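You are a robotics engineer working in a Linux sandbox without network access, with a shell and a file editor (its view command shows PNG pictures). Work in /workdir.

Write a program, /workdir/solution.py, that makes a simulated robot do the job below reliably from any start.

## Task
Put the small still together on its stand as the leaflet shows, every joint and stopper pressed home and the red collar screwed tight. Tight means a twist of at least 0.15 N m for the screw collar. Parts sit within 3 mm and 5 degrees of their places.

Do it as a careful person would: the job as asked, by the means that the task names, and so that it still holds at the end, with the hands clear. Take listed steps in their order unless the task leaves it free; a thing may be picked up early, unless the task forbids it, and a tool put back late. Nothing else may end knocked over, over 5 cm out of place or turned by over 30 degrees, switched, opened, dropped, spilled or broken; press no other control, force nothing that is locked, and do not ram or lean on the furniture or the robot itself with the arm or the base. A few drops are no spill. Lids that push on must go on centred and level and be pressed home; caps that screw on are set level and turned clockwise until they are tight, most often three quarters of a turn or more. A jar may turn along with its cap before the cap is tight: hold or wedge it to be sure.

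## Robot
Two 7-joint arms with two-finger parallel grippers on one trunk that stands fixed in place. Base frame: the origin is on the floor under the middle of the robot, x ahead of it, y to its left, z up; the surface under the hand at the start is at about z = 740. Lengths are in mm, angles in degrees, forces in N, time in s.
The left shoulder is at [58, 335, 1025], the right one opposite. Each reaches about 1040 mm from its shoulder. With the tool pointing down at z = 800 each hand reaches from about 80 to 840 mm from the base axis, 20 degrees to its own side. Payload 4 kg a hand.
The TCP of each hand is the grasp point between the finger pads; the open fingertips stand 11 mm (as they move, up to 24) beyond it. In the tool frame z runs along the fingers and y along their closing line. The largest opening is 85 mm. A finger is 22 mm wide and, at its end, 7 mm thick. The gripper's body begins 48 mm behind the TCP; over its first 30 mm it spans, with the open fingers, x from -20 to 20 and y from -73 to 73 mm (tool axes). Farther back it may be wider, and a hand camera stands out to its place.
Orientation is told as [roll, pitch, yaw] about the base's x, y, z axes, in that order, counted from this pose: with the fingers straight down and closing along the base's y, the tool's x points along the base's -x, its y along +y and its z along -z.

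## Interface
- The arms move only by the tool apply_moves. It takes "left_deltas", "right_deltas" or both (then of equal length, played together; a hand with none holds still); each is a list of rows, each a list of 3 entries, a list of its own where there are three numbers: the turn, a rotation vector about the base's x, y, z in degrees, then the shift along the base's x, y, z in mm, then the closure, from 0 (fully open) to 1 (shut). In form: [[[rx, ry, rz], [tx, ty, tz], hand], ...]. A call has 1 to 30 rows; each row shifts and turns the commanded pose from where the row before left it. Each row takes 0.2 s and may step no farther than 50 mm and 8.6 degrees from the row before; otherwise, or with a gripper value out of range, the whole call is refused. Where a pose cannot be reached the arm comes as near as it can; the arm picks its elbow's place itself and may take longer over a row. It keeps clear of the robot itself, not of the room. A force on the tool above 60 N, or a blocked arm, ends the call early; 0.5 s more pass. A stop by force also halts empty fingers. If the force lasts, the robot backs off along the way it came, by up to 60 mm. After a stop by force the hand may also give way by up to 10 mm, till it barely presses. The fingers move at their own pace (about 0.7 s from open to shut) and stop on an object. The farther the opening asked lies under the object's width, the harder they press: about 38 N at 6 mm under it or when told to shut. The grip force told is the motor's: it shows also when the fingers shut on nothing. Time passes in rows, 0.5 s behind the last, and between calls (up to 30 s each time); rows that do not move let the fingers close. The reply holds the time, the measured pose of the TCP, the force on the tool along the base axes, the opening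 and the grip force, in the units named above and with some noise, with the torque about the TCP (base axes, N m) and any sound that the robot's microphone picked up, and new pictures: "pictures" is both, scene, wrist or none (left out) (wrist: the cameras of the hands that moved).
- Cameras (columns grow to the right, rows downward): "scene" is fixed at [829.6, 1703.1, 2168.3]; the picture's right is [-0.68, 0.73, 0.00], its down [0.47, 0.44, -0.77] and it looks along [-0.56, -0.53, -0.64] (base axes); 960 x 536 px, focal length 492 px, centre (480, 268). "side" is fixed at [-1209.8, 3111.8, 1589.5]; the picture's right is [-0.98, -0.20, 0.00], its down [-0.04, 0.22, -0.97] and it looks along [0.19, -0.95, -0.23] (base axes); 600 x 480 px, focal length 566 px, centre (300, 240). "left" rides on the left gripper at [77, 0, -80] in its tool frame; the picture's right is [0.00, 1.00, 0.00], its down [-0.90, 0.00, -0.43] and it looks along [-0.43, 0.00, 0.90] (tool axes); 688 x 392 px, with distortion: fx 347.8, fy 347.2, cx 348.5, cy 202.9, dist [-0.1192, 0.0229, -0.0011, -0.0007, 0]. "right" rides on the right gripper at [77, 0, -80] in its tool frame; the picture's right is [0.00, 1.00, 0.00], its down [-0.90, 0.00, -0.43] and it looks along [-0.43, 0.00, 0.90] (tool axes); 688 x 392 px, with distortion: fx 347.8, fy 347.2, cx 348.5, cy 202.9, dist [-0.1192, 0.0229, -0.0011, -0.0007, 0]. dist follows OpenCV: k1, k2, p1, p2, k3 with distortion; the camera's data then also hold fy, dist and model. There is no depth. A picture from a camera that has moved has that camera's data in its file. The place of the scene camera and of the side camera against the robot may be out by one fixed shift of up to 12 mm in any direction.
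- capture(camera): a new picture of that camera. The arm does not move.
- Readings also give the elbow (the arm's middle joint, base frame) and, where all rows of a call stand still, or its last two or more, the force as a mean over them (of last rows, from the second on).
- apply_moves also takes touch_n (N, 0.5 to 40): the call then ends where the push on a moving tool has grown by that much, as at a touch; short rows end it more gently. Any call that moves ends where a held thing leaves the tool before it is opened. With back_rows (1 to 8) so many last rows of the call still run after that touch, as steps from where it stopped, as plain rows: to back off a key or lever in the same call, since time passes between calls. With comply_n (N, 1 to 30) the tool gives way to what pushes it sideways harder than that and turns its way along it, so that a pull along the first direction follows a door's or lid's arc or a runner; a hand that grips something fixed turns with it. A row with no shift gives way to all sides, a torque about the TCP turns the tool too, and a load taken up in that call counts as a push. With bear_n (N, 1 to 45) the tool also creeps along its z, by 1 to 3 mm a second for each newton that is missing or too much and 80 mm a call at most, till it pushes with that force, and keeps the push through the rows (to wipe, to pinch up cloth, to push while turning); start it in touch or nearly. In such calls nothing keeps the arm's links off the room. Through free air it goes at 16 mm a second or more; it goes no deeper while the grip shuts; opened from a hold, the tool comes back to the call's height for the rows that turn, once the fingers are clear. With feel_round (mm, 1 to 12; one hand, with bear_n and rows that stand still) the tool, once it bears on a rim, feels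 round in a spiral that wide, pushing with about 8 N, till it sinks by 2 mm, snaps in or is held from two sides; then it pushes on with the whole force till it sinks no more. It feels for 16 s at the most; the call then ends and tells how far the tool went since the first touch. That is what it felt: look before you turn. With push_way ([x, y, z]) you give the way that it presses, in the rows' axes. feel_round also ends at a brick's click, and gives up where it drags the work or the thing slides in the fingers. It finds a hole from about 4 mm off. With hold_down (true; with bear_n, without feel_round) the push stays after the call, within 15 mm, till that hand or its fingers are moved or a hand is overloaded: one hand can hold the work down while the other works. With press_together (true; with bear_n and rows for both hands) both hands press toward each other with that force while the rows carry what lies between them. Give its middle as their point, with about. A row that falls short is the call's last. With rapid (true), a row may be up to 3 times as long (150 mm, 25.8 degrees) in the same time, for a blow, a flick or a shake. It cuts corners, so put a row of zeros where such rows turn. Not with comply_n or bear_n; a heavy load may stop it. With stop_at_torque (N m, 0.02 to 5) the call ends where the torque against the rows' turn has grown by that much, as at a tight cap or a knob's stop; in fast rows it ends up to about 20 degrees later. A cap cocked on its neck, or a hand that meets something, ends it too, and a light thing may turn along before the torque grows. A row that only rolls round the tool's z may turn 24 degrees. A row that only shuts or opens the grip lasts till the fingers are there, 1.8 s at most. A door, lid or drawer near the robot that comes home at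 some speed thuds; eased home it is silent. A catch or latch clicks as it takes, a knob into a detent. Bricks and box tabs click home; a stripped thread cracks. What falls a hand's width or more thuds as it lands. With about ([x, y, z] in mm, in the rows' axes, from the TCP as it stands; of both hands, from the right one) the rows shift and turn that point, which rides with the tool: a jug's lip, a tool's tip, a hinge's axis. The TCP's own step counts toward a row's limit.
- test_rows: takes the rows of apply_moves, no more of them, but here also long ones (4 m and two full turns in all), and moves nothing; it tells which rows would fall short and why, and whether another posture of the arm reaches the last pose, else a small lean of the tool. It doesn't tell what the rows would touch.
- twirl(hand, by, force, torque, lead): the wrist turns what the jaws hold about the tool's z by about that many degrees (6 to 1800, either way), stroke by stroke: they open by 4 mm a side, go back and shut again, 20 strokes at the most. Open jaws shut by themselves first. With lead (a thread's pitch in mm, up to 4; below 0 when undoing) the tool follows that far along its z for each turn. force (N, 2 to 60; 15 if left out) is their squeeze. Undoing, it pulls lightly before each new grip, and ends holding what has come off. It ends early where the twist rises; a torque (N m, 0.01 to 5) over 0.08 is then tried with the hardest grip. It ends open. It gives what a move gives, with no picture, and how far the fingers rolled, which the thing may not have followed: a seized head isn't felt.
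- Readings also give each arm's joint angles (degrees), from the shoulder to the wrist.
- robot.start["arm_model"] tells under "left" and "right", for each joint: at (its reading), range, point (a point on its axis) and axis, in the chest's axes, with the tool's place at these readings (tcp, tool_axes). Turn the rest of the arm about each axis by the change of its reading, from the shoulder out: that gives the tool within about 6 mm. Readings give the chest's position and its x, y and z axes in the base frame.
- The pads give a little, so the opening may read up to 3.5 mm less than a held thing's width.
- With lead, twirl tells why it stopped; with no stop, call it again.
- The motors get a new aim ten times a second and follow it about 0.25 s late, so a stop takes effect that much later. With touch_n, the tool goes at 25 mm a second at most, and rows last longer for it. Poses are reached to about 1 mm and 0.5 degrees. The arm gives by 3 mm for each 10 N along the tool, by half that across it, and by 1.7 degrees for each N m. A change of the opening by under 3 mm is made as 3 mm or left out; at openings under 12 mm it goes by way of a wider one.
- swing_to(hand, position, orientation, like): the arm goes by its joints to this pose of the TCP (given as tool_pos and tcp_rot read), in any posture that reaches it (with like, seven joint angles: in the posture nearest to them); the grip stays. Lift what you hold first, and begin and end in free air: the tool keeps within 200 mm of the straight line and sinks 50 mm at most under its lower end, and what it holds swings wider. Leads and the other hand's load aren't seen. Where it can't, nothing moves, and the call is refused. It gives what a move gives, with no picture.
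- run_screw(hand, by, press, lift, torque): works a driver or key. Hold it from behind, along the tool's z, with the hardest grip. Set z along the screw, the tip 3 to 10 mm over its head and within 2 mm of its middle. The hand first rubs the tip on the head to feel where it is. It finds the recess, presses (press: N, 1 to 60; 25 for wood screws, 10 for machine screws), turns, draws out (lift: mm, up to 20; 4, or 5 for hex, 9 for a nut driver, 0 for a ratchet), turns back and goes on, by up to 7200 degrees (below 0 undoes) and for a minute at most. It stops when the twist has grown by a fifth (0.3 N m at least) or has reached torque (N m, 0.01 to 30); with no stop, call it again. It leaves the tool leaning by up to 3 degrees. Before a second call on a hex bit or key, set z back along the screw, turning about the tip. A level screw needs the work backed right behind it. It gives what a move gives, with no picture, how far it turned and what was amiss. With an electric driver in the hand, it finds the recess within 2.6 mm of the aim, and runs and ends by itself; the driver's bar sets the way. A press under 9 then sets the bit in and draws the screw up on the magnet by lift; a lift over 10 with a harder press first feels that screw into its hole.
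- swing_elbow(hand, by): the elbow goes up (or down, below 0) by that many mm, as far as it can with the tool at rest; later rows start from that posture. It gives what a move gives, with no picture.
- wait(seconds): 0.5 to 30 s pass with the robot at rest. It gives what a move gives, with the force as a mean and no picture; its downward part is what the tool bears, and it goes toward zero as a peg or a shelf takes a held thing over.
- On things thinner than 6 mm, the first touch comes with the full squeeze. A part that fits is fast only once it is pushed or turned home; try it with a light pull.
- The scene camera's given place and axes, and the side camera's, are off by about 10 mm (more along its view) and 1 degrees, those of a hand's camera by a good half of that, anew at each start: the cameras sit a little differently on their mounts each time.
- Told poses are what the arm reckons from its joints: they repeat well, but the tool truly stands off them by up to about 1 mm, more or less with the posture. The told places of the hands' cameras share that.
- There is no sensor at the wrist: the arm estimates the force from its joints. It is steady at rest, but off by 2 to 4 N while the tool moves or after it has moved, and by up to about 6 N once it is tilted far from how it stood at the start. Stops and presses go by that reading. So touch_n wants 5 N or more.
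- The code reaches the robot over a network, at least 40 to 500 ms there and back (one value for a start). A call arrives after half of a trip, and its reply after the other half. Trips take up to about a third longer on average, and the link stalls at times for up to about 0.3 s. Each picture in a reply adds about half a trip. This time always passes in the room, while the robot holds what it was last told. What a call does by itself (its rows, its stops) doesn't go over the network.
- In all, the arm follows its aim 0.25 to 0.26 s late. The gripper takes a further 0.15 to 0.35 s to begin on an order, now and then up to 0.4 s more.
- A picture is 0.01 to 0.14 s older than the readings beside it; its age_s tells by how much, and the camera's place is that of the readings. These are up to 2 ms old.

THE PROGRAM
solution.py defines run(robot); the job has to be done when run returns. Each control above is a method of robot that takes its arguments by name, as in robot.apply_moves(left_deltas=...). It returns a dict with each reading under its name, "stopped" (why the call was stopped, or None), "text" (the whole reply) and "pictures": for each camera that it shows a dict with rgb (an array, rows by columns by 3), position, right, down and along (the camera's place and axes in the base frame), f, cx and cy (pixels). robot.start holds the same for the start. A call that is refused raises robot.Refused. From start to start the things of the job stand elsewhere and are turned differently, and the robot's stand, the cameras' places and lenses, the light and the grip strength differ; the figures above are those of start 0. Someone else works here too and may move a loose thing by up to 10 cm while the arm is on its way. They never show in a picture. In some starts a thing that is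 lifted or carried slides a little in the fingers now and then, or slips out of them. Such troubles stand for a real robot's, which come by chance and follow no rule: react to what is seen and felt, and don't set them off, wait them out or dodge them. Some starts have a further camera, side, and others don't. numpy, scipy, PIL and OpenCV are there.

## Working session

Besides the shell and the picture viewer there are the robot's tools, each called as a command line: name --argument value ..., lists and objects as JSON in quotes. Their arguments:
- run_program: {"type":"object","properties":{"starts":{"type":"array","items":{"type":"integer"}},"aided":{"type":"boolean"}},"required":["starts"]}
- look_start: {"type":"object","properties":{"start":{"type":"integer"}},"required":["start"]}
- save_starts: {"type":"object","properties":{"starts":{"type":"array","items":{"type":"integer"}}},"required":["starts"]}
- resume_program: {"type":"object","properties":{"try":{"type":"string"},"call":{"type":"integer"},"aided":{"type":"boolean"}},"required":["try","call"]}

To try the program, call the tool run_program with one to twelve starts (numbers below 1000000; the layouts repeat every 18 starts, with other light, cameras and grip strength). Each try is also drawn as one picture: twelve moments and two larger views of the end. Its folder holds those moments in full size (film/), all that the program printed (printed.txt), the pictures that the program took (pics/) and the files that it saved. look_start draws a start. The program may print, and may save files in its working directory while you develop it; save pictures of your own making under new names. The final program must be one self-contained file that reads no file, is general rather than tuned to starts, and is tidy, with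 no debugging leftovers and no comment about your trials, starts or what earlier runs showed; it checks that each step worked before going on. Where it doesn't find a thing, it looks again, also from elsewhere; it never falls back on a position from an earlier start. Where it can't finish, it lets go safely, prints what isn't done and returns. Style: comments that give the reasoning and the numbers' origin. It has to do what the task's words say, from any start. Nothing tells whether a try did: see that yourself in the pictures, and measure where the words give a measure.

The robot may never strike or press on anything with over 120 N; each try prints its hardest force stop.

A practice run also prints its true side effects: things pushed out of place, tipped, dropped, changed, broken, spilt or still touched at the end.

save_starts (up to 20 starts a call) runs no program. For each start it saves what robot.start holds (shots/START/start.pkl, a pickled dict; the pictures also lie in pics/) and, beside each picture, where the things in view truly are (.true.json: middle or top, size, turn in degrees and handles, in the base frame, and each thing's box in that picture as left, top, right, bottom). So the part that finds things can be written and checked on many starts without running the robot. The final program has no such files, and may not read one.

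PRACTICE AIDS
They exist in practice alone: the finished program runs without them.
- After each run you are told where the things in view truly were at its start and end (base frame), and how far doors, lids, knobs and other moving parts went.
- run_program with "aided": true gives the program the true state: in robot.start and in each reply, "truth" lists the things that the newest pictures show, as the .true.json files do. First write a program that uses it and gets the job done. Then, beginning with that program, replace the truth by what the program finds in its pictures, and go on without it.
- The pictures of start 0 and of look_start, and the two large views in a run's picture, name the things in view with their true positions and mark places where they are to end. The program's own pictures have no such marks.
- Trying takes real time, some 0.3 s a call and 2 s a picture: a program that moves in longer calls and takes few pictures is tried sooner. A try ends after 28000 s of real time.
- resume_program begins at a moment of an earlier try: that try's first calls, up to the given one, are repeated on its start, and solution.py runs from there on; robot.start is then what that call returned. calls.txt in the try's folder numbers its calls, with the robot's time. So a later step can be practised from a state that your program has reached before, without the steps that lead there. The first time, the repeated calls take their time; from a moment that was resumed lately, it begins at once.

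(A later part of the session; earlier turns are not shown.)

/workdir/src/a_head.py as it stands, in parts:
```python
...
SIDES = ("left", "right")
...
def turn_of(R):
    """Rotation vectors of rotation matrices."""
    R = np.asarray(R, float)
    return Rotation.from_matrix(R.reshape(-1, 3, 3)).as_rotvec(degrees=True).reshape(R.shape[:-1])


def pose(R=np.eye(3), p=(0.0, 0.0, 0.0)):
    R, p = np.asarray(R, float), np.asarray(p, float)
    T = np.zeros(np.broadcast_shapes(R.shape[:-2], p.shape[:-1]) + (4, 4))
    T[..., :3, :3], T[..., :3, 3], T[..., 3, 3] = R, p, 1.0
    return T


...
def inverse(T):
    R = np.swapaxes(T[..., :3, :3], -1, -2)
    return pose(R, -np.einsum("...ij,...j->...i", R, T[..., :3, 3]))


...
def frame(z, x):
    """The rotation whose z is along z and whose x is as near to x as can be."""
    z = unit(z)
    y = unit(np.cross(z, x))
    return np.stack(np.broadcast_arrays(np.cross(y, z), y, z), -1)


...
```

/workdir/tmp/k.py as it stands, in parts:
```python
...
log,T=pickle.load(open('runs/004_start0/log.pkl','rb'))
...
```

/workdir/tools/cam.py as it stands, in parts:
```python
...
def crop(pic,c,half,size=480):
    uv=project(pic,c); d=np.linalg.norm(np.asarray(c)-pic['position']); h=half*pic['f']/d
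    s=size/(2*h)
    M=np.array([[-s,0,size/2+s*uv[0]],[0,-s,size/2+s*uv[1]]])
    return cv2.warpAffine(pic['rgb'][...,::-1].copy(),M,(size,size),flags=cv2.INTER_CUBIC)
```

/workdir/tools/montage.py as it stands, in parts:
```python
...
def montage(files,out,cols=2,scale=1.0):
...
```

```bash
cd /workdir && cat solution.py && cat tools/montage.py tools/cam.py tools/rect.py && cat shots/0/pics/*scene*.true.json | head -c 5000
```

```text
"""Builds the small still of the leaflet on its stand.

Lengths are in mm, forces in N, angles in degrees. A pose is a 4 x 4 matrix in the base frame.
"""
import itertools
import math
from dataclasses import dataclass, field

import cv2
import numpy as np
from scipy import ndimage
from scipy.spatial.transform import Rotation

X, Y, Z = np.eye(3)
SIDES = ("left", "right")


# ---------------------------------------------------------------- poses

def unit(v):
    v = np.asarray(v, float)
    return v / np.maximum(np.linalg.norm(v, axis=-1, keepdims=True), 1e-12)


def turn(rotvec):
    """Rotation matrices of rotation vectors."""
    v = np.asarray(rotvec, float)
    return Rotation.from_rotvec(v.reshape(-1, 3), degrees=True).as_matrix().reshape(v.shape + (3,))


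def turn_of(R):
    """Rotation vectors of rotation matrices."""
    R = np.asarray(R, float)
    return Rotation.from_matrix(R.reshape(-1, 3, 3)).as_rotvec(degrees=True).reshape(R.shape[:-1])


def pose(R=np.eye(3), p=(0.0, 0.0, 0.0)):
    R, p = np.asarray(R, float), np.asarray(p, float)
    T = np.zeros(np.broadcast_shapes(R.shape[:-2], p.shape[:-1]) + (4, 4))
    T[..., :3, :3], T[..., :3, 3], T[..., 3, 3] = R, p, 1.0
    return T


def spin(angle, axis=Z):
    return pose(turn(np.multiply.outer(angle, axis)))


def shifted(T, by):
    return pose(p=by) @ T


def inverse(T):
    R = np.swapaxes(T[..., :3, :3], -1, -2)
    return pose(R, -np.einsum("...ij,...j->...i", R, T[..., :3, 3]))


def carry(T, points):
    """Points (n x 3) moved by one pose or by each of many."""
    return np.asarray(points, float) @ np.swapaxes(T[..., :3, :3], -1, -2) + T[..., None, :3, 3]


def frame(z, x):
    """The rotation whose z is along z and whose x is as near to x as can be."""
    z = unit(z)
    y = unit(np.cross(z, x))
    return np.stack(np.broadcast_arrays(np.cross(y, z), y, z), -1)


def angle_between(a, b):
    return np.degrees(np.arccos(np.clip(np.sum(unit(a) * unit(b), -1), -1, 1)))


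def wrap(angle):
    return (np.asarray(angle) + 180.0) % 360.0 - 180.0


def heading(v):
    return np.degrees(np.arctan2(v[..., 1], v[..., 0]))


def level(angle):
    """The level unit vector with that heading."""
    a = np.radians(angle)
    return np.stack([np.cos(a), np.sin(a), 0 * a], -1)


# ---------------------------------------------------------------- arm kinematics

TOOL_DOWN = np.diag([-1.0, 1.0, -1.0])  # the tool's axes where roll, pitch and yaw read zero


def told_pose(reply, side):
    R = Rotation.from_euler("xyz", reply[side + "_tcp_rot"], degrees=True).as_matrix()
    return pose(R @ TOOL_DOWN, reply[side + "_tool_pos"])


def axis_turn(axis, angle):
    K = np.cross(np.eye(3), axis)
    a = np.radians(angle)[..., None, None]
    return np.eye(3) + np.sin(a) * K + (1 - np.cos(a)) * (K @ K)


class Kinematics:
    """One arm as robot.start tells it, turned back to where all joints read zero (straight up)."""

    def __init__(self, start, side):
        model = start["arm_model"][side]
        self.low, self.high = np.array(model["range"], float).T
        T = pose(np.array(start["chest axes"]).T, start["chest position"])
        self.points, self.axes = np.zeros((7, 3)), np.zeros((7, 3))
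        for j, (point, axis, at) in enumerate(zip(model["point"], unit(model["axis"]), model["at"])):
            self.points[j], self.axes[j] = carry(T, [point])[0], T[:3, :3] @ axis
            R = turn(-at * axis)
            T = T @ pose(R, point - R @ point)
        self.tool = T @ pose(frame(model["tool_axes"][2], model["tool_axes"][0]), model["tcp"])
        self.shoulder = np.append(self.points[0, :2], self.points[1, 2])
        self.upper, self.fore, self.wrist = np.diff([*self.points[[1, 3, 5], 2], self.tool[2, 3]])
        self.signs = np.sign(self.axes.sum(1))

    def forward(self, q):
        """Tool poses, and a point on and the direction of every joint's axis."""
        R, t, points, axes = np.eye(3), np.zeros(q.shape[:-1] + (3,)), [], []
        for j in range(7):
            points.append(t + R @ self.points[j])
            R = R @ axis_turn(self.axes[j], q[..., j])
            t = points[-1] - R @ self.points[j]
            axes.append(R @ self.axes[j])
        return pose(R, t) @ self.tool, np.stack(points, -2), np.stack(axes, -2)

    def follow(self, q, T, rounds=4):
        """Joint angles near q that reach T (damped Newton steps), and whether they do."""
        for i in range(rounds + 1):
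            now, points, axes = self.forward(q)
            # Turns count at a lever of 300 mm, about the hand's length.
            miss = np.concatenate([T[..., :3, 3] - now[..., :3, 3],
                                   300 * np.radians(turn_of(T[..., :3, :3] @ np.swapaxes(now[..., :3, :3], -1, -2)))], -1)
            if i == rounds:
                return q, (np.linalg.norm(miss, axis=-1) < 1.0) & (self.slack(q) > 0)
            J = np.concatenate([np.cross(axes, now[..., None, :3, 3] - points), 300 * axes], -1)
            step = J @ np.linalg.solve(np.swapaxes(J, -1, -2) @ J + 16 * np.eye(6), miss[..., None])
            q = q + np.degrees(step[..., 0])

    def slack(self, q):
        """How far the nearest joint is from its end; a nearly straight elbow counts as an end."""
        return np.minimum(np.minimum(q - self.low, self.high - q).min(-1), q[..., 3] - 10)

    def postures(self, T, swivel, flip):
        """Closed-form joint angles with the elbow turned by swivel from its highest place and the wrist
        bent to the side flip (+1 or -1). Offsets of up to 12 mm in the arm are left to follow()."""
        to_wrist = T[..., :3, 3] - self.wrist * T[..., :3, 2] - self.shoulder
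        d = np.linalg.norm(to_wrist, axis=-1, keepdims=True)
        u = to_wrist / d
        along = (self.upper ** 2 - self.fore ** 2 + d ** 2) / (2 * d)
        out = np.sqrt(np.maximum(self.upper ** 2 - along ** 2, 1.0))
        up = unit(Z - u * u[..., 2:])
        s = np.radians(swivel)[..., None]
        elbow = along * u + out * (np.cos(s) * up + np.sin(s) * np.cross(u, up))
        R3 = frame(elbow, to_wrist - elbow)
        bend = angle_between(elbow, to_wrist - elbow)
        R7 = np.swapaxes(R3 @ axis_turn(Y, bend), -1, -2) @ T[..., :3, :3] @ self.tool[:3, :3].T

        def zyz(R, side):
            return [np.degrees(np.arctan2(side * R[..., 1, 2], side * R[..., 0, 2])),
                    side * np.degrees(np.arccos(np.clip(R[..., 2, 2], -1, 1))),
                    np.degrees(np.arctan2(side * R[..., 2, 1], -side * R[..., 2, 0]))]
        q = np.stack(np.broadcast_arrays(*zyz(R3, 1), bend, *zyz(R7, flip)), -1) * self.signs
        return q, (d[..., 0] < self.upper + self.fore) & (self.slack(q) > 0)

import time,pickle
CAM=pose(frame([-0.4305,0,0.9026],[0,1,0]),[77,0,-80])
def rpy(R): return list(map(float,Rotation.from_matrix(R@TOOL_DOWN).as_euler('xyz',degrees=True)))
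def run(robot):
    np.set_printoptions(precision=1,suppress=True,linewidth=150)
    K={s:Kinematics(robot.start,s) for s in SIDES}
    Q={s:np.array(robot.start[s+'_joint angles']) for s in SIDES}
    log=[];T0={t['name']:t for t in robot.start['truth']}
    st={'r':robot.start}
    def shot(s,tag):
        r=robot.capture(camera=s)
        for t in r['truth']: T0[t['name']]=t
        log.append(dict(tag=tag,side=s,pic=r['pictures'][s],T=told_pose(st['r'],s),q=Q[s],gap=st['r'][s+'_finger_gap']))
    def go(s,T):
        k=K[s]
        sw,fl=np.meshgrid(np.arange(-60,61,10.),[1,-1]);sw=sw.ravel();fl=fl.ravel()
        q,ok=k.postures(T,sw,fl);q,ok2=k.follow(q,T);ok&=ok2
        P=k.forward(q)[1]
        ok&=(P[:,3,1]>-460)&(np.abs(P[:,3,1])>130)
        if not ok.any(): return False
        c=np.abs(sw)+0.3*np.abs(q-Q[s]).sum(1)+5*np.maximum(0,20-k.slack(q))+1e6*~ok
        q=q[np.argmin(c)]
        n=int(np.ceil(np.abs(q-Q[s]).max()/70));q0=Q[s]
        for i in range(1,n+1):
            qi=q0+(q-q0)*i/n;Ti=k.forward(qi)[0];t=time.time();c0=st['r']['clock']
            try: r=robot.swing_to(hand=s,position=list(map(float,Ti[:3,3])),orientation=rpy(Ti[:3,:3]),like=list(map(float,qi)))
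            except robot.Refused as e: print('refused',e);return False
            st['r']=r;Q[s]=np.array(r[s+'_joint angles'])
            if r['stopped']: print(s,'dq',np.abs(q-q0).max().round()/n,'err',Q[s]-qi,told_pose(r,s)[:3,3]-Ti[:3,3],r['stopped'],'dt %.1f real %.1f'%(r['clock']-c0,time.time()-t))
        return True
    print('begin',time.time())
    for s in SIDES:
        sg=1 if s=='left' else -1
        shot(s,'start')
        for x,y in ((430,130),(640,130),(830,150),(830,370),(640,370),(430,370)):
            yaw=180 if x>500 else 180
            C=pose(frame(-Z,[0,-1,0]),[x,sg*y,1150])
            if go(s,C@inverse(CAM)): shot(s,'survey')
        for yaw,tilt,az in ((180,10,0),(180,40,0),(180+sg*80,25,-sg*50),(180-sg*80,25,-sg*20),(0,15,0),(0,40,0)):
            ray=-Z*math.cos(math.radians(tilt))+level(az)*math.sin(math.radians(tilt))
            C=pose(frame(ray,level(yaw+90)),np.array([570,40,770])-ray*260)
            if go(s,C@inverse(CAM)): shot(s,'stand')
        go(s,pose(TOOL_DOWN,[400,sg*340,1050]))
        for c in (0.4,0.8,0):
            st['r']=robot.apply_moves(**{s+'_deltas':[[[0,0,0],[0,0,0],c]]});shot(s,'fingers')
    print('end',time.time())
    pickle.dump((log,T0),open('log.pkl','wb'))
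import sys,cv2,numpy as np
def montage(files,out,cols=2,scale=1.0):
    ims=[cv2.imread(f) if isinstance(f,str) else f for f in files]
    ims=[cv2.resize(i,None,fx=scale,fy=scale,interpolation=cv2.INTER_CUBIC if scale>1 else cv2.INTER_AREA) for i in ims]
    h=max(i.shape[0] for i in ims);w=max(i.shape[1] for i in ims)
    rows=(len(ims)+cols-1)//cols
    M=np.zeros((rows*h,cols*w,3),np.uint8)
    for k,i in enumerate(ims):
        M[(k//cols)*h:(k//cols)*h+i.shape[0],(k%cols)*w:(k%cols)*w+i.shape[1]]=i
    cv2.imwrite(out,M)
if __name__=='__main__':
    montage(sys.argv[4:],sys.argv[1],int(sys.argv[2]),float(sys.argv[3]))
import numpy as np,cv2
def project(pic,P):
    P=np.asarray(P,float); d=P-pic['position']
    x=d@pic['right'];y=d@pic['down'];z=d@pic['along']
    x=x/z;y=y/z
    k1,k2,p1,p2,k3=pic.get('dist',np.zeros(5))
    r2=x*x+y*y;g=1+k1*r2+k2*r2*r2
    xd=x*g+2*p1*x*y+p2*(r2+2*x*x);yd=y*g+p1*(r2+2*y*y)+2*p2*x*y
    return np.stack([pic['cx']+pic['f']*xd,pic['cy']+pic.get('fy',pic['f'])*yd],-1)
def crop(pic,c,half,size=480):
    uv=project(pic,c); d=np.linalg.norm(np.asarray(c)-pic['position']); h=half*pic['f']/d
    s=size/(2*h)
    M=np.array([[-s,0,size/2+s*uv[0]],[0,-s,size/2+s*uv[1]]])
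    return cv2.warpAffine(pic['rgb'][...,::-1].copy(),M,(size,size),flags=cv2.INTER_CUBIC)
import sys,pickle,numpy as np,cv2
sys.path.insert(0,'/workdir/src');sys.path.insert(0,'/workdir/tools')
from a_head import *
from cam import project
from montage import montage
def fixed(pic,D,k=-0.003):
    C=pose(frame(pic['along'],pic['right']),pic['position'])@D
    p=dict(pic);p.update(position=C[:3,3],right=C[:3,0],down=C[:3,1],along=C[:3,2],f=pic['f']/(1+k),fy=pic['fy']/(1+k));return p
def rect(pic,o,eu,ev,ur,vr,s=6,gain=1.2):
    U,V=np.meshgrid(np.arange(ur[0],ur[1],1/s),np.arange(vr[1],vr[0],-1/s))
    uv=project(pic,np.asarray(o,float)+U[...,None]*eu+V[...,None]*ev).astype(np.float32)
    im=cv2.remap(pic['rgb'][...,::-1].copy(),uv[...,0],uv[...,1],cv2.INTER_CUBIC)
    im=np.clip(im*gain,0,255).astype(np.uint8);g=im.copy()
    for u in range(-300,300,10):
        x=int(round((u-ur[0])*s));cv2.line(g,(x,0),(x,im.shape[0]),(0,255,255),1);cv2.putText(im,str(u),(x+1,10),0,0.35,(0,255,255))
        y=int(round((vr[1]-u)*s));cv2.line(g,(0,y),(im.shape[1],y),(0,255,255),1);cv2.putText(im,str(u),(0,y-1),0,0.35,(0,255,255))
    return cv2.addWeighted(im,0.8,g,0.2,0)
def row(ims):
    H=max(i.shape[0] for i in ims);return np.hstack([np.pad(i,((0,H-i.shape[0]),(0,4),(0,0))) for i in ims])
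def col(ims):
    W=max(i.shape[1] for i in ims);return np.vstack([np.pad(i,((0,4),(0,W-i.shape[1]),(0,0))) for i in ims])
{"time_s": 0.0, "things": [{"name": "heating block", "centre": [490.0, 261.0, 760.0], "size": [57.0, 57.0, 40.0], "yaw": -61.0, "tilt": 0, "foot_top_z": [740.0, 780.0], "box": [242, 320, 261, 338]}, {"name": "boiling flask", "centre": [394.0, 89.0, 781.0], "size": [40.0, 40.0, 82.0], "yaw": -167.0, "tilt": 0, "foot_top_z": [740.0, 822.0], "box": [245, 280, 260, 300]}, {"name": "copper gauze roll", "centre": [655.0, 357.0, 788.0], "size": [14.0, 14.0, 88.0], "yaw": -90.0, "tilt": 0, "foot_top_z": [744.0, 832.0], "box": [212, 354, 223, 369]}, {"name": "lagging sleeve", "centre": [445.0, 388.0, 772.0], "size": [44.0, 44.0, 65.0], "yaw": -128.0, "tilt": 0, "foot_top_z": [740.0, 805.0], "box": [271, 327, 288, 348]}, {"name": "cork mat", "centre": [464.0, -322.0, 744.0], "size": [58.0, 58.0, 8.0], "yaw": 90.0, "tilt": 0, "foot_top_z": [740.0, 748.0], "box": [185, 255, 194, 264]}, {"name": "cooling block", "centre": [649.0, 62.0, 759.0], "size": [52.0, 52.0, 38.0], "yaw": -50.0, "tilt": 0, "foot_top_z": [740.0, 778.0], "box": [177, 316, 196, 332]}, {"name": "graduated receiver", "centre": [448.0, -227.0, 774.0], "size": [32.0, 32.0, 68.0], "yaw": -18.0, "tilt": 0, "foot_top_z": [740.0, 808.0]}, {"name": "sealing bush", "centre": [637.0, -264.0, 773.0], "size": [13.0, 13.0, 14.0], "yaw": -95.0, "tilt": 0, "foot_top_z": [766.0, 780.0]}, {"name": "stem thermometer", "centre": [629.0, -363.0, 796.0], "size": [14.0, 14.0, 104.0], "yaw": -95.0, "tilt": 0, "foot_top_z": [744.0, 848.0], "box": [138, 253, 148, 269]}, {"name": "fractionating column", "centre": [607.0, 213.0, 755.0], "size": [33.0, 33.0, 151.0], "yaw": -85.0, "tilt": 92, "foot_top_z": [736.0, 774.0],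 "box": [202, 328, 229, 351]}, {"name": "vent adaptor", "centre": [498.0, -10.0, 770.0], "size": [67.0, 24.0, 61.0], "yaw": 8.0, "tilt": 2, "foot_top_z": [738.0, 802.0], "box": [205, 289, 222, 298]}, {"name": "coil condenser", "centre": [524.0, -450.0, 753.0], "size": [32.0, 46.0, 109.0], "yaw": -36.0, "tilt": 90, "foot_top_z": [729.0, 777.0], "box": [159, 241, 173, 260]}, {"name": "drying tube", "centre": [757.0, -388.0, 751.0], "size": [22.0, 22.0, 69.0], "yaw": -37.0, "tilt": 90, "foot_top_z": [740.0, 762.0], "box": [104, 280, 124, 286]}, {"name": "vent plug", "centre": [694.0, -84.0, 749.0], "size": [18.0, 18.0, 22.0], "yaw": -67.0, "tilt": 90, "foot_top_z": [740.0, 758.0]}, {"name": "still bridge", "centre": [756.0, 270.0, 752.0], "size": [144.0, 24.0, 80.0], "yaw": 11.0, "tilt": 90, "foot_top_z": [740.0, 764.0], "box": [158, 354, 205, 393]}, {"name": "screw collar", "centre": [633.0, -314.0, 777.0], "size": [26.0, 26.0, 21.0], "yaw": -95.0, "tilt": 0, "foot_top_z": [766.0, 787.0], "box": [145, 269, 154, 277]}]}
```

View /workdir/start0/pics/000_scene.png

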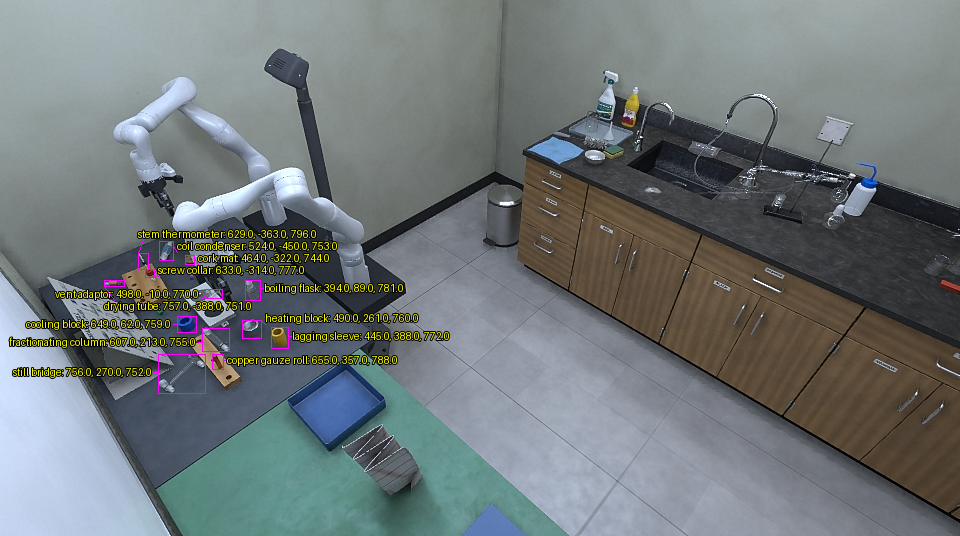

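```bash
cd /workdir && ls runs/004_start0 runs/004_start0/pics | head -90; python -c "
import pickle
L=pickle.load(open('runs/004_start0/log.pkl','rb'))
print([ (i,e['tag']) for i,e in enumerate(L)])
"; ls pics | head -50
```

```text
runs/004_start0:
calls.txt
film
film.png
log.pkl
pics
printed.txt
solution.py

runs/004_start0/pics:
000_left.json
000_left.png
000_right.json
000_right.png
000_scene.json
000_scene.png
000_side.json
000_side.png
003_left.json
003_left.png
004_right.json
004_right.png
008_left.json
008_left.png
013_left.json
013_left.png
018_left.json
018_left.png
023_left.json
023_left.png
027_left.json
027_left.png
032_left.json
032_left.png
037_left.json
037_left.png
041_left.json
041_left.png
046_left.json
046_left.png
051_left.json
051_left.png
056_left.json
056_left.png
060_left.json
060_left.png
065_left.json
065_left.png
070_left.json
070_left.png
075_left.json
075_left.png
079_left.json
079_left.png
084_left.json
084_left.png
089_left.json
089_left.png
094_left.json
094_left.png
098_left.json
098_left.png
103_left.json
103_left.png
108_left.json
108_left.png
113_left.json
113_left.png
118_left.json
118_left.png
125_right.json
125_right.png
130_right.json
130_right.png
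134_right.json
134_right.png
139_right.json
139_right.png
144_right.json
144_right.png
148_right.json
148_right.png
153_right.json
153_right.png
157_right.json
157_right.png
162_right.json
162_right.png
166_right.json
166_right.pngTraceback (most recent call last):
  File "<string>", line 4, in <module>
    print([ (i,e['tag']) for i,e in enumerate(L)])
               ~^^^^^^^
TypeError: list indices must be integers or slices, not str
```

```bash
cd /workdir && python -c "
import pickle
L=pickle.load(open('runs/004_start0/log.pkl','rb'))
print(type(L),len(L))
L=L[0] if isinstance(L,tuple) else L
print([ (i,e['tag']) for i,e in enumerate(L)])
import sys;sys.path.insert(0,'tools')
from montage import montage
log,T=pickle.load(open('runs/006_start1/log.pkl','rb'))
montage([e['pic']['rgb'][...,::-1].copy() for e in log if e['tag']=='survey'],'tmp/m.png',3,0.9)
"
```

```text
<class 'tuple'> 2
[(0, 's'), (1, 's'), (2, 'heating block'), (3, 'heating block'), (4, 'heating block'), (5, 'lagging sleeve'), (6, 'lagging sleeve'), (7, 'lagging sleeve'), (8, 'boiling flask'), (9, 'boiling flask'), (10, 'boiling flask'), (11, 'fractionating column'), (12, 'fractionating column'), (13, 'fractionating column'), (14, 'copper gauze roll'), (15, 'copper gauze roll'), (16, 'copper gauze roll'), (17, 'still bridge'), (18, 'still bridge'), (19, 'still bridge'), (20, 'cooling block'), (21, 'cooling block'), (22, 'cooling block'), (23, 'stand'), (24, 'stand'), (25, 'stand'), (26, 'vent adaptor'), (27, 'vent adaptor'), (28, 'vent adaptor'), (29, 'stand'), (30, 'stand'), (31, 'stand'), (32, 'vent plug'), (33, 'vent plug'), (34, 'vent plug'), (35, 'joint stopper'), (36, 'joint stopper'), (37, 'joint stopper'), (38, 'graduated receiver'), (39, 'graduated receiver'), (40, 'graduated receiver'), (41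, 'cork mat'), (42, 'cork mat'), (43, 'cork mat'), (44, 'coil condenser'), (45, 'coil condenser'), (46, 'coil condenser'), (47, 'drying tube'), (48, 'drying tube'), (49, 'drying tube'), (50, 'sealing bush'), (51, 'sealing bush'), (52, 'sealing bush'), (53, 'screw collar'), (54, 'screw collar'), (55, 'screw collar'), (56, 'stem thermometer'), (57, 'stem thermometer'), (58, 'stem thermometer')]
```

View /workdir/tmp/m.png

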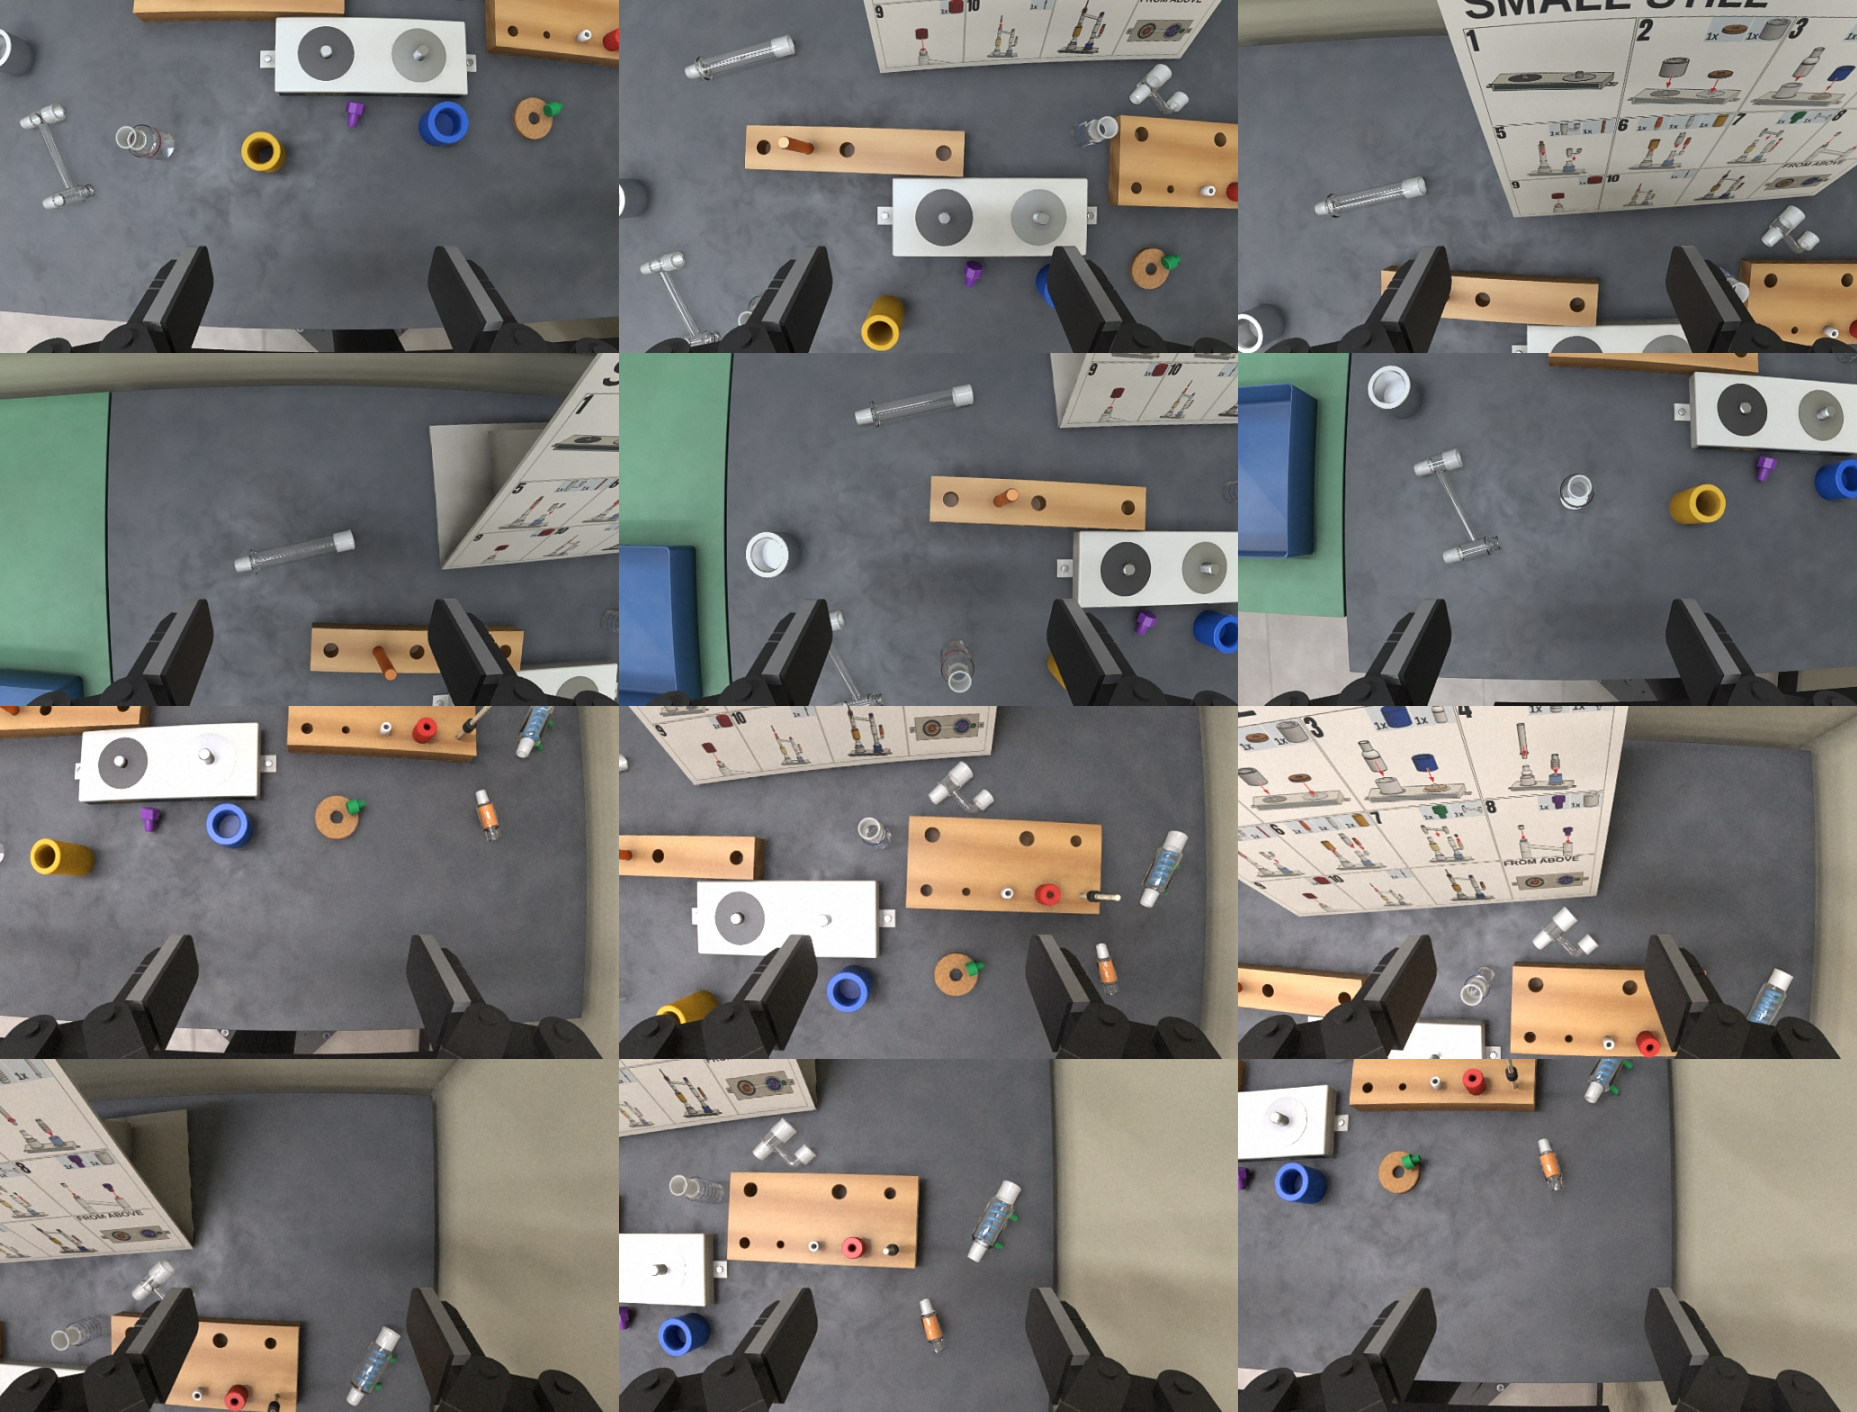

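```bash
cd /workdir && cat > tmp/k.py <<'E'
import pickle,sys,numpy as np,cv2
sys.path.insert(0,'tools')
from montage import montage
from cam import *
L,T=pickle.load(open('runs/004_start0/log.pkl','rb'))
ims=[]
for e in L:
    if e['tag'] in T:
        t=T[e['tag']]
        ims.append(crop(e['pic'],np.array(t['centre']),max(t['size'])*0.62+6,220))
montage(ims,'tmp/m.png',9,1)
E
python tmp/k.py; python - <<'E'
import json,glob
for s in range(18):
    T={}
    for f in glob.glob(f'/workdir/shots/{s}/pics/*.true.json'):
        for t in json.load(open(f))['things']: T[t['name']]=t
    print(s,[ (n[:6],T[n]['centre'],T[n]['yaw']) for n in ('long glassware rack','wide glassware rack','leaflet') if n in T])
E
```

```text
0 []
1 []
2 []
3 []
4 []
5 []
6 []
7 []
8 []
9 []
10 []
11 []
12 []
13 []
14 []
15 []
16 []
17 []Traceback (most recent call last):
  File "/workdir/tmp/k.py", line 10, in <module>
    ims.append(crop(e['pic'],np.array(t['centre']),max(t['size'])*0.62+6,220))
                                                       ~^^^^^^^^
KeyError: 'size'
```

View /workdir/tmp/m.png

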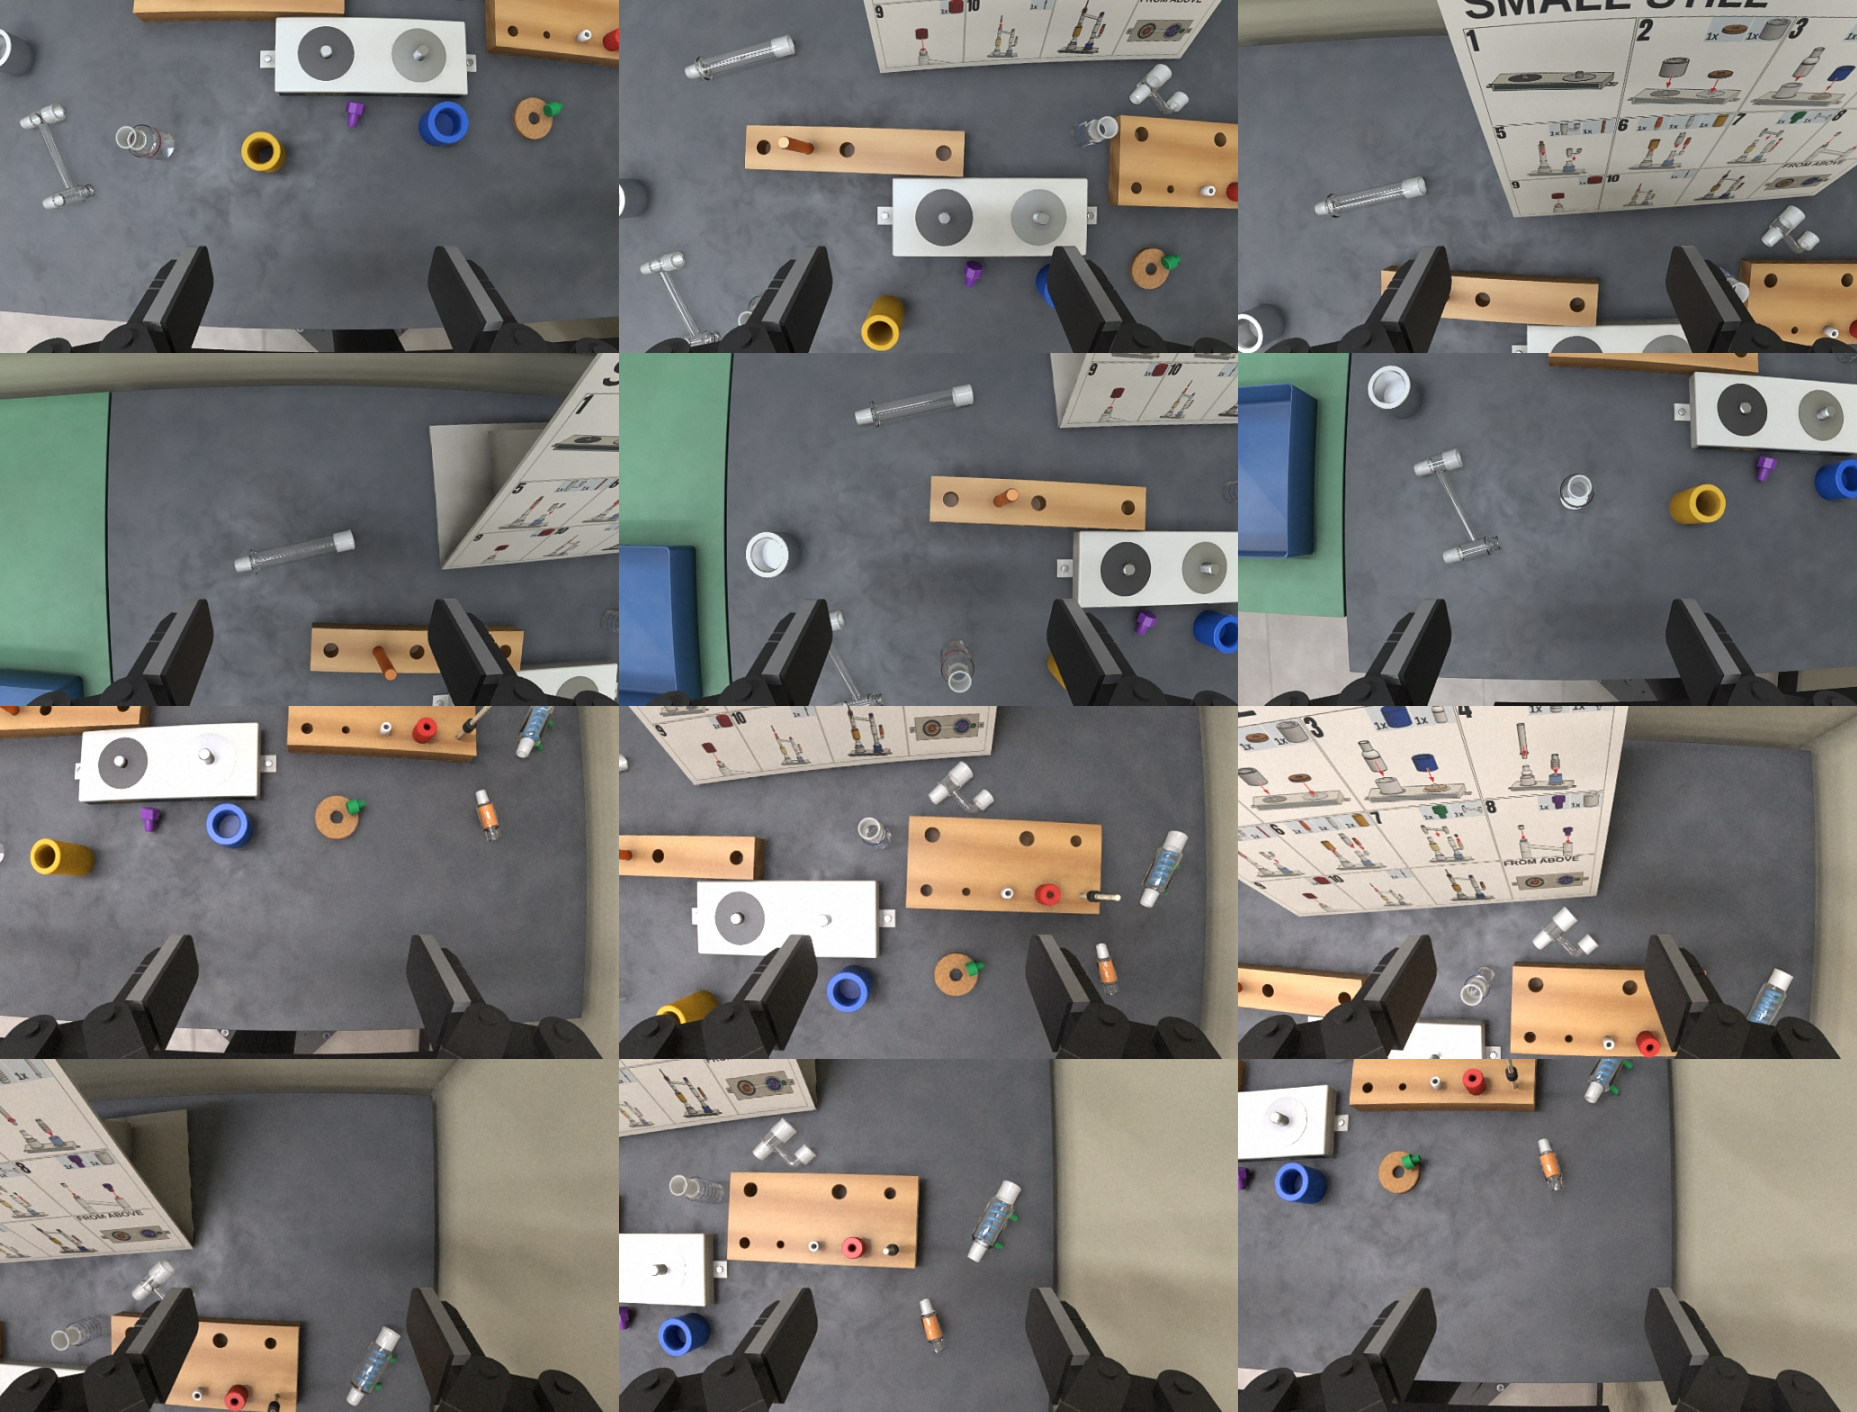

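```bash
cd /workdir && sed -i "s/if e\['tag'\] in T:/if e['tag'] in T and 'size' in T[e['tag']]:/; s#tmp/m.png#tmp/m1.png#" tmp/k.py && rm tmp/m1.png && python tmp/k.py; python - <<'E'
import pickle,glob
for f in sorted(glob.glob('/workdir/runs/00[56]*/log.pkl')):
    log,T=pickle.load(open(f,'rb'))
    print(f.split('/')[3][4:],[ (n[:4],[int(v) for v in T[n]['centre']],T[n]['yaw']) for n in T if 'rack' in n or 'leaf' in n])
E
```

```text
start0 [('leaf', [858, 5, 873], -89.0), ('long', [655, 302, 753], -90.0)]
start5 [('long', [684, 403, 753], -84.0), ('wide', [733, -224, 753], -87.0), ('leaf', [914, 62, 873], -90.0)]
start1 [('long', [679, 238, 753], -92.0), ('wide', [664, -228, 753], -92.0)]
start10 [('leaf', [864, 12, 873], -90.0), ('long', [714, 281, 753], -93.0), ('wide', [624, -274, 753], -82.0)]
start11 [('long', [719, 231, 753], -88.0), ('leaf', [913, -53, 873], -89.0), ('wide', [728, -339, 753], -85.0)]
start12 [('leaf', [896, -30, 873], -90.0), ('long', [725, 259, 753], -82.0)]
start13 [('long', [655, 202, 753], -90.0), ('leaf', [864, -88, 873], -90.0)]
start2 []
start3 [('long', [655, 202, 753], -90.0), ('leaf', [864, -88, 873], -90.0), ('wide', [685, -379, 753], -94.0)]
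start4 [('wide', [662, -207, 753], -92.0)]
start6 []
start7 [('wide', [707, -250, 753], -93.0), ('leaf', [914, 62, 873], -90.0), ('long', [739, 377, 753], -98.0)]
start8 [('leaf', [860, 27, 873], -90.0), ('long', [630, 320, 753], -89.0), ('wide', [637, -277, 753], -90.0)]
start9 [('leaf', [914, -38, 873], -90.0), ('long', [721, 269, 753], -94.0), ('wide', [704, -332, 753], -90.0)]
```

View /workdir/tmp/m1.png

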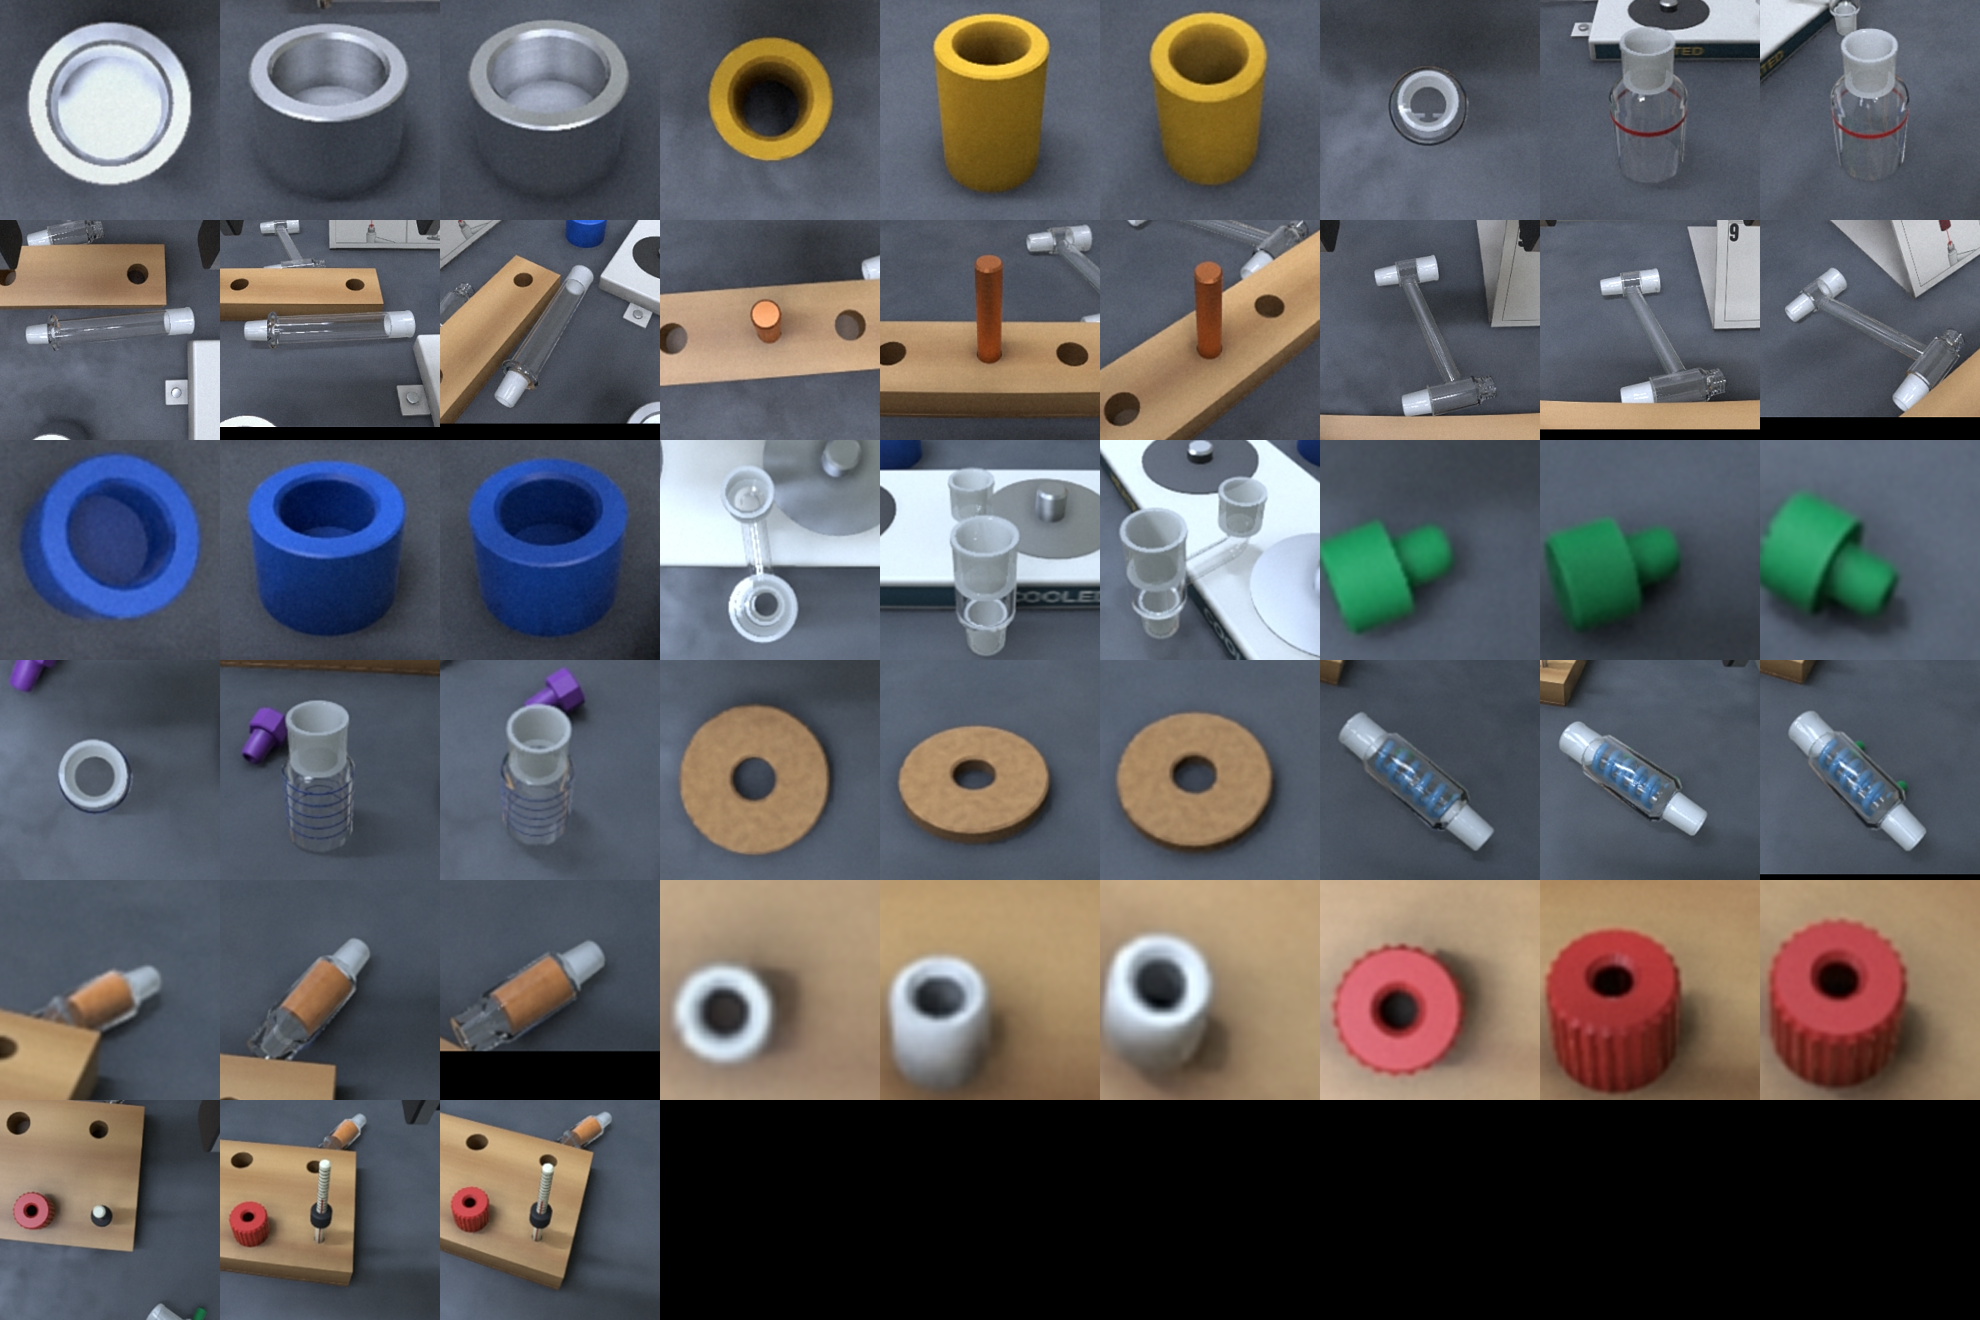

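```bash
cd /workdir && cat > tmp/k.py <<'E'
import pickle,sys,numpy as np,cv2,glob
sys.path.insert(0,'tools');sys.path.insert(0,'src')
from a_head import *
from cam import *
from montage import montage
np.set_printoptions(precision=2,suppress=True,linewidth=170)
cal=pickle.load(open('tmp/cal.pkl','rb'))
print(cal.keys())
ims=[]
for f in sorted(glob.glob('runs/00[56]*/log.pkl'))[:5]:
    log,T=pickle.load(open(f,'rb'))
    for s in SIDES:
        O=np.array([inverse(e['T'])@pose(frame(e['pic']['along'],e['pic']['right']),e['pic']['position']) for e in log if e['side']==s])
        rv=turn_of(O[0,:3,:3].T@O[:,:3,:3])
        print(f[5:16],s,O[:,:3,3].mean(0),O[:,:3,3].std(0),O[:,:3,2].mean(0)*100,rv.std(0),[round(e['pic'][k],1) for e in log if e['side']==s for k in('f','fy','cx','cy')][:4])
    for s in SIDES:
        e=[e for e in log if e['tag']=='fingers' and e['side']==s]
        ims.append(np.hstack([e[2]['pic']['rgb'][230:,130:260,::-1],e[1]['pic']['rgb'][200:362,260:430,::-1]]))
montage([np.clip(i*1.8,0,255).astype(np.uint8) for i in ims[:6]],'tmp/m1.png',2,3)
E
python tmp/k.py
```

```text
dict_keys([0, 5, 1, 10, 11, 12, 13, 2, 3, 4, 6, 7, 8, 9])
005_start0/ left [ 77.15  -0.27 -80.26] [0.6  0.28 0.28] [-43.07  -0.04  90.25] [0.05 0.06 0.04] [347.8, 347.2, 348.5, 202.9]
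005_start0/ right [ 76.64   0.53 -79.  ] [0.67 0.81 0.24] [-43.    -0.03  90.28] [0.06 0.06 0.06] [347.8, 347.2, 348.5, 202.9]
005_start5/ left [ 77.29   0.04 -80.34] [0.35 0.42 0.28] [-42.97   0.03  90.3 ] [0.06 0.09 0.03] [347.8, 347.2, 348.5, 202.9]
005_start5/ right [ 76.39   0.23 -79.51] [0.68 0.83 0.25] [-43.04   0.04  90.26] [0.07 0.07 0.03] [347.8, 347.2, 348.5, 202.9]
006_start1/ left [ 77.06  -0.01 -80.24] [0.5  0.24 0.31] [-43.04  -0.02  90.27] [0.06 0.08 0.04] [347.8, 347.2, 348.5, 202.9]
006_start1/ right [ 76.88   0.   -79.4 ] [0.34 0.8  0.24] [-43.02  -0.02  90.27] [0.05 0.07 0.04] [347.8, 347.2, 348.5, 202.9]
006_start10 left [ 77.11  -0.01 -80.14] [0.48 0.29 0.19] [-43.06  -0.    90.26] [0.07 0.03 0.03] [347.8, 347.2, 348.5, 202.9]
006_start10 right [ 76.83   0.08 -79.4 ] [0.41 0.73 0.22] [-43.02  -0.    90.27] [0.07 0.04 0.03] [347.8, 347.2, 348.5, 202.9]
006_start11 left [ 76.96   0.05 -80.2 ] [0.29 0.42 0.27] [-43.05   0.01  90.26] [0.06 0.09 0.03] [347.8, 347.2, 348.5, 202.9]
006_start11 right [ 76.8    0.02 -79.59] [0.74 0.55 0.25] [-43.02  -0.01  90.27] [0.06 0.08 0.03] [347.8, 347.2, 348.5, 202.9]
```

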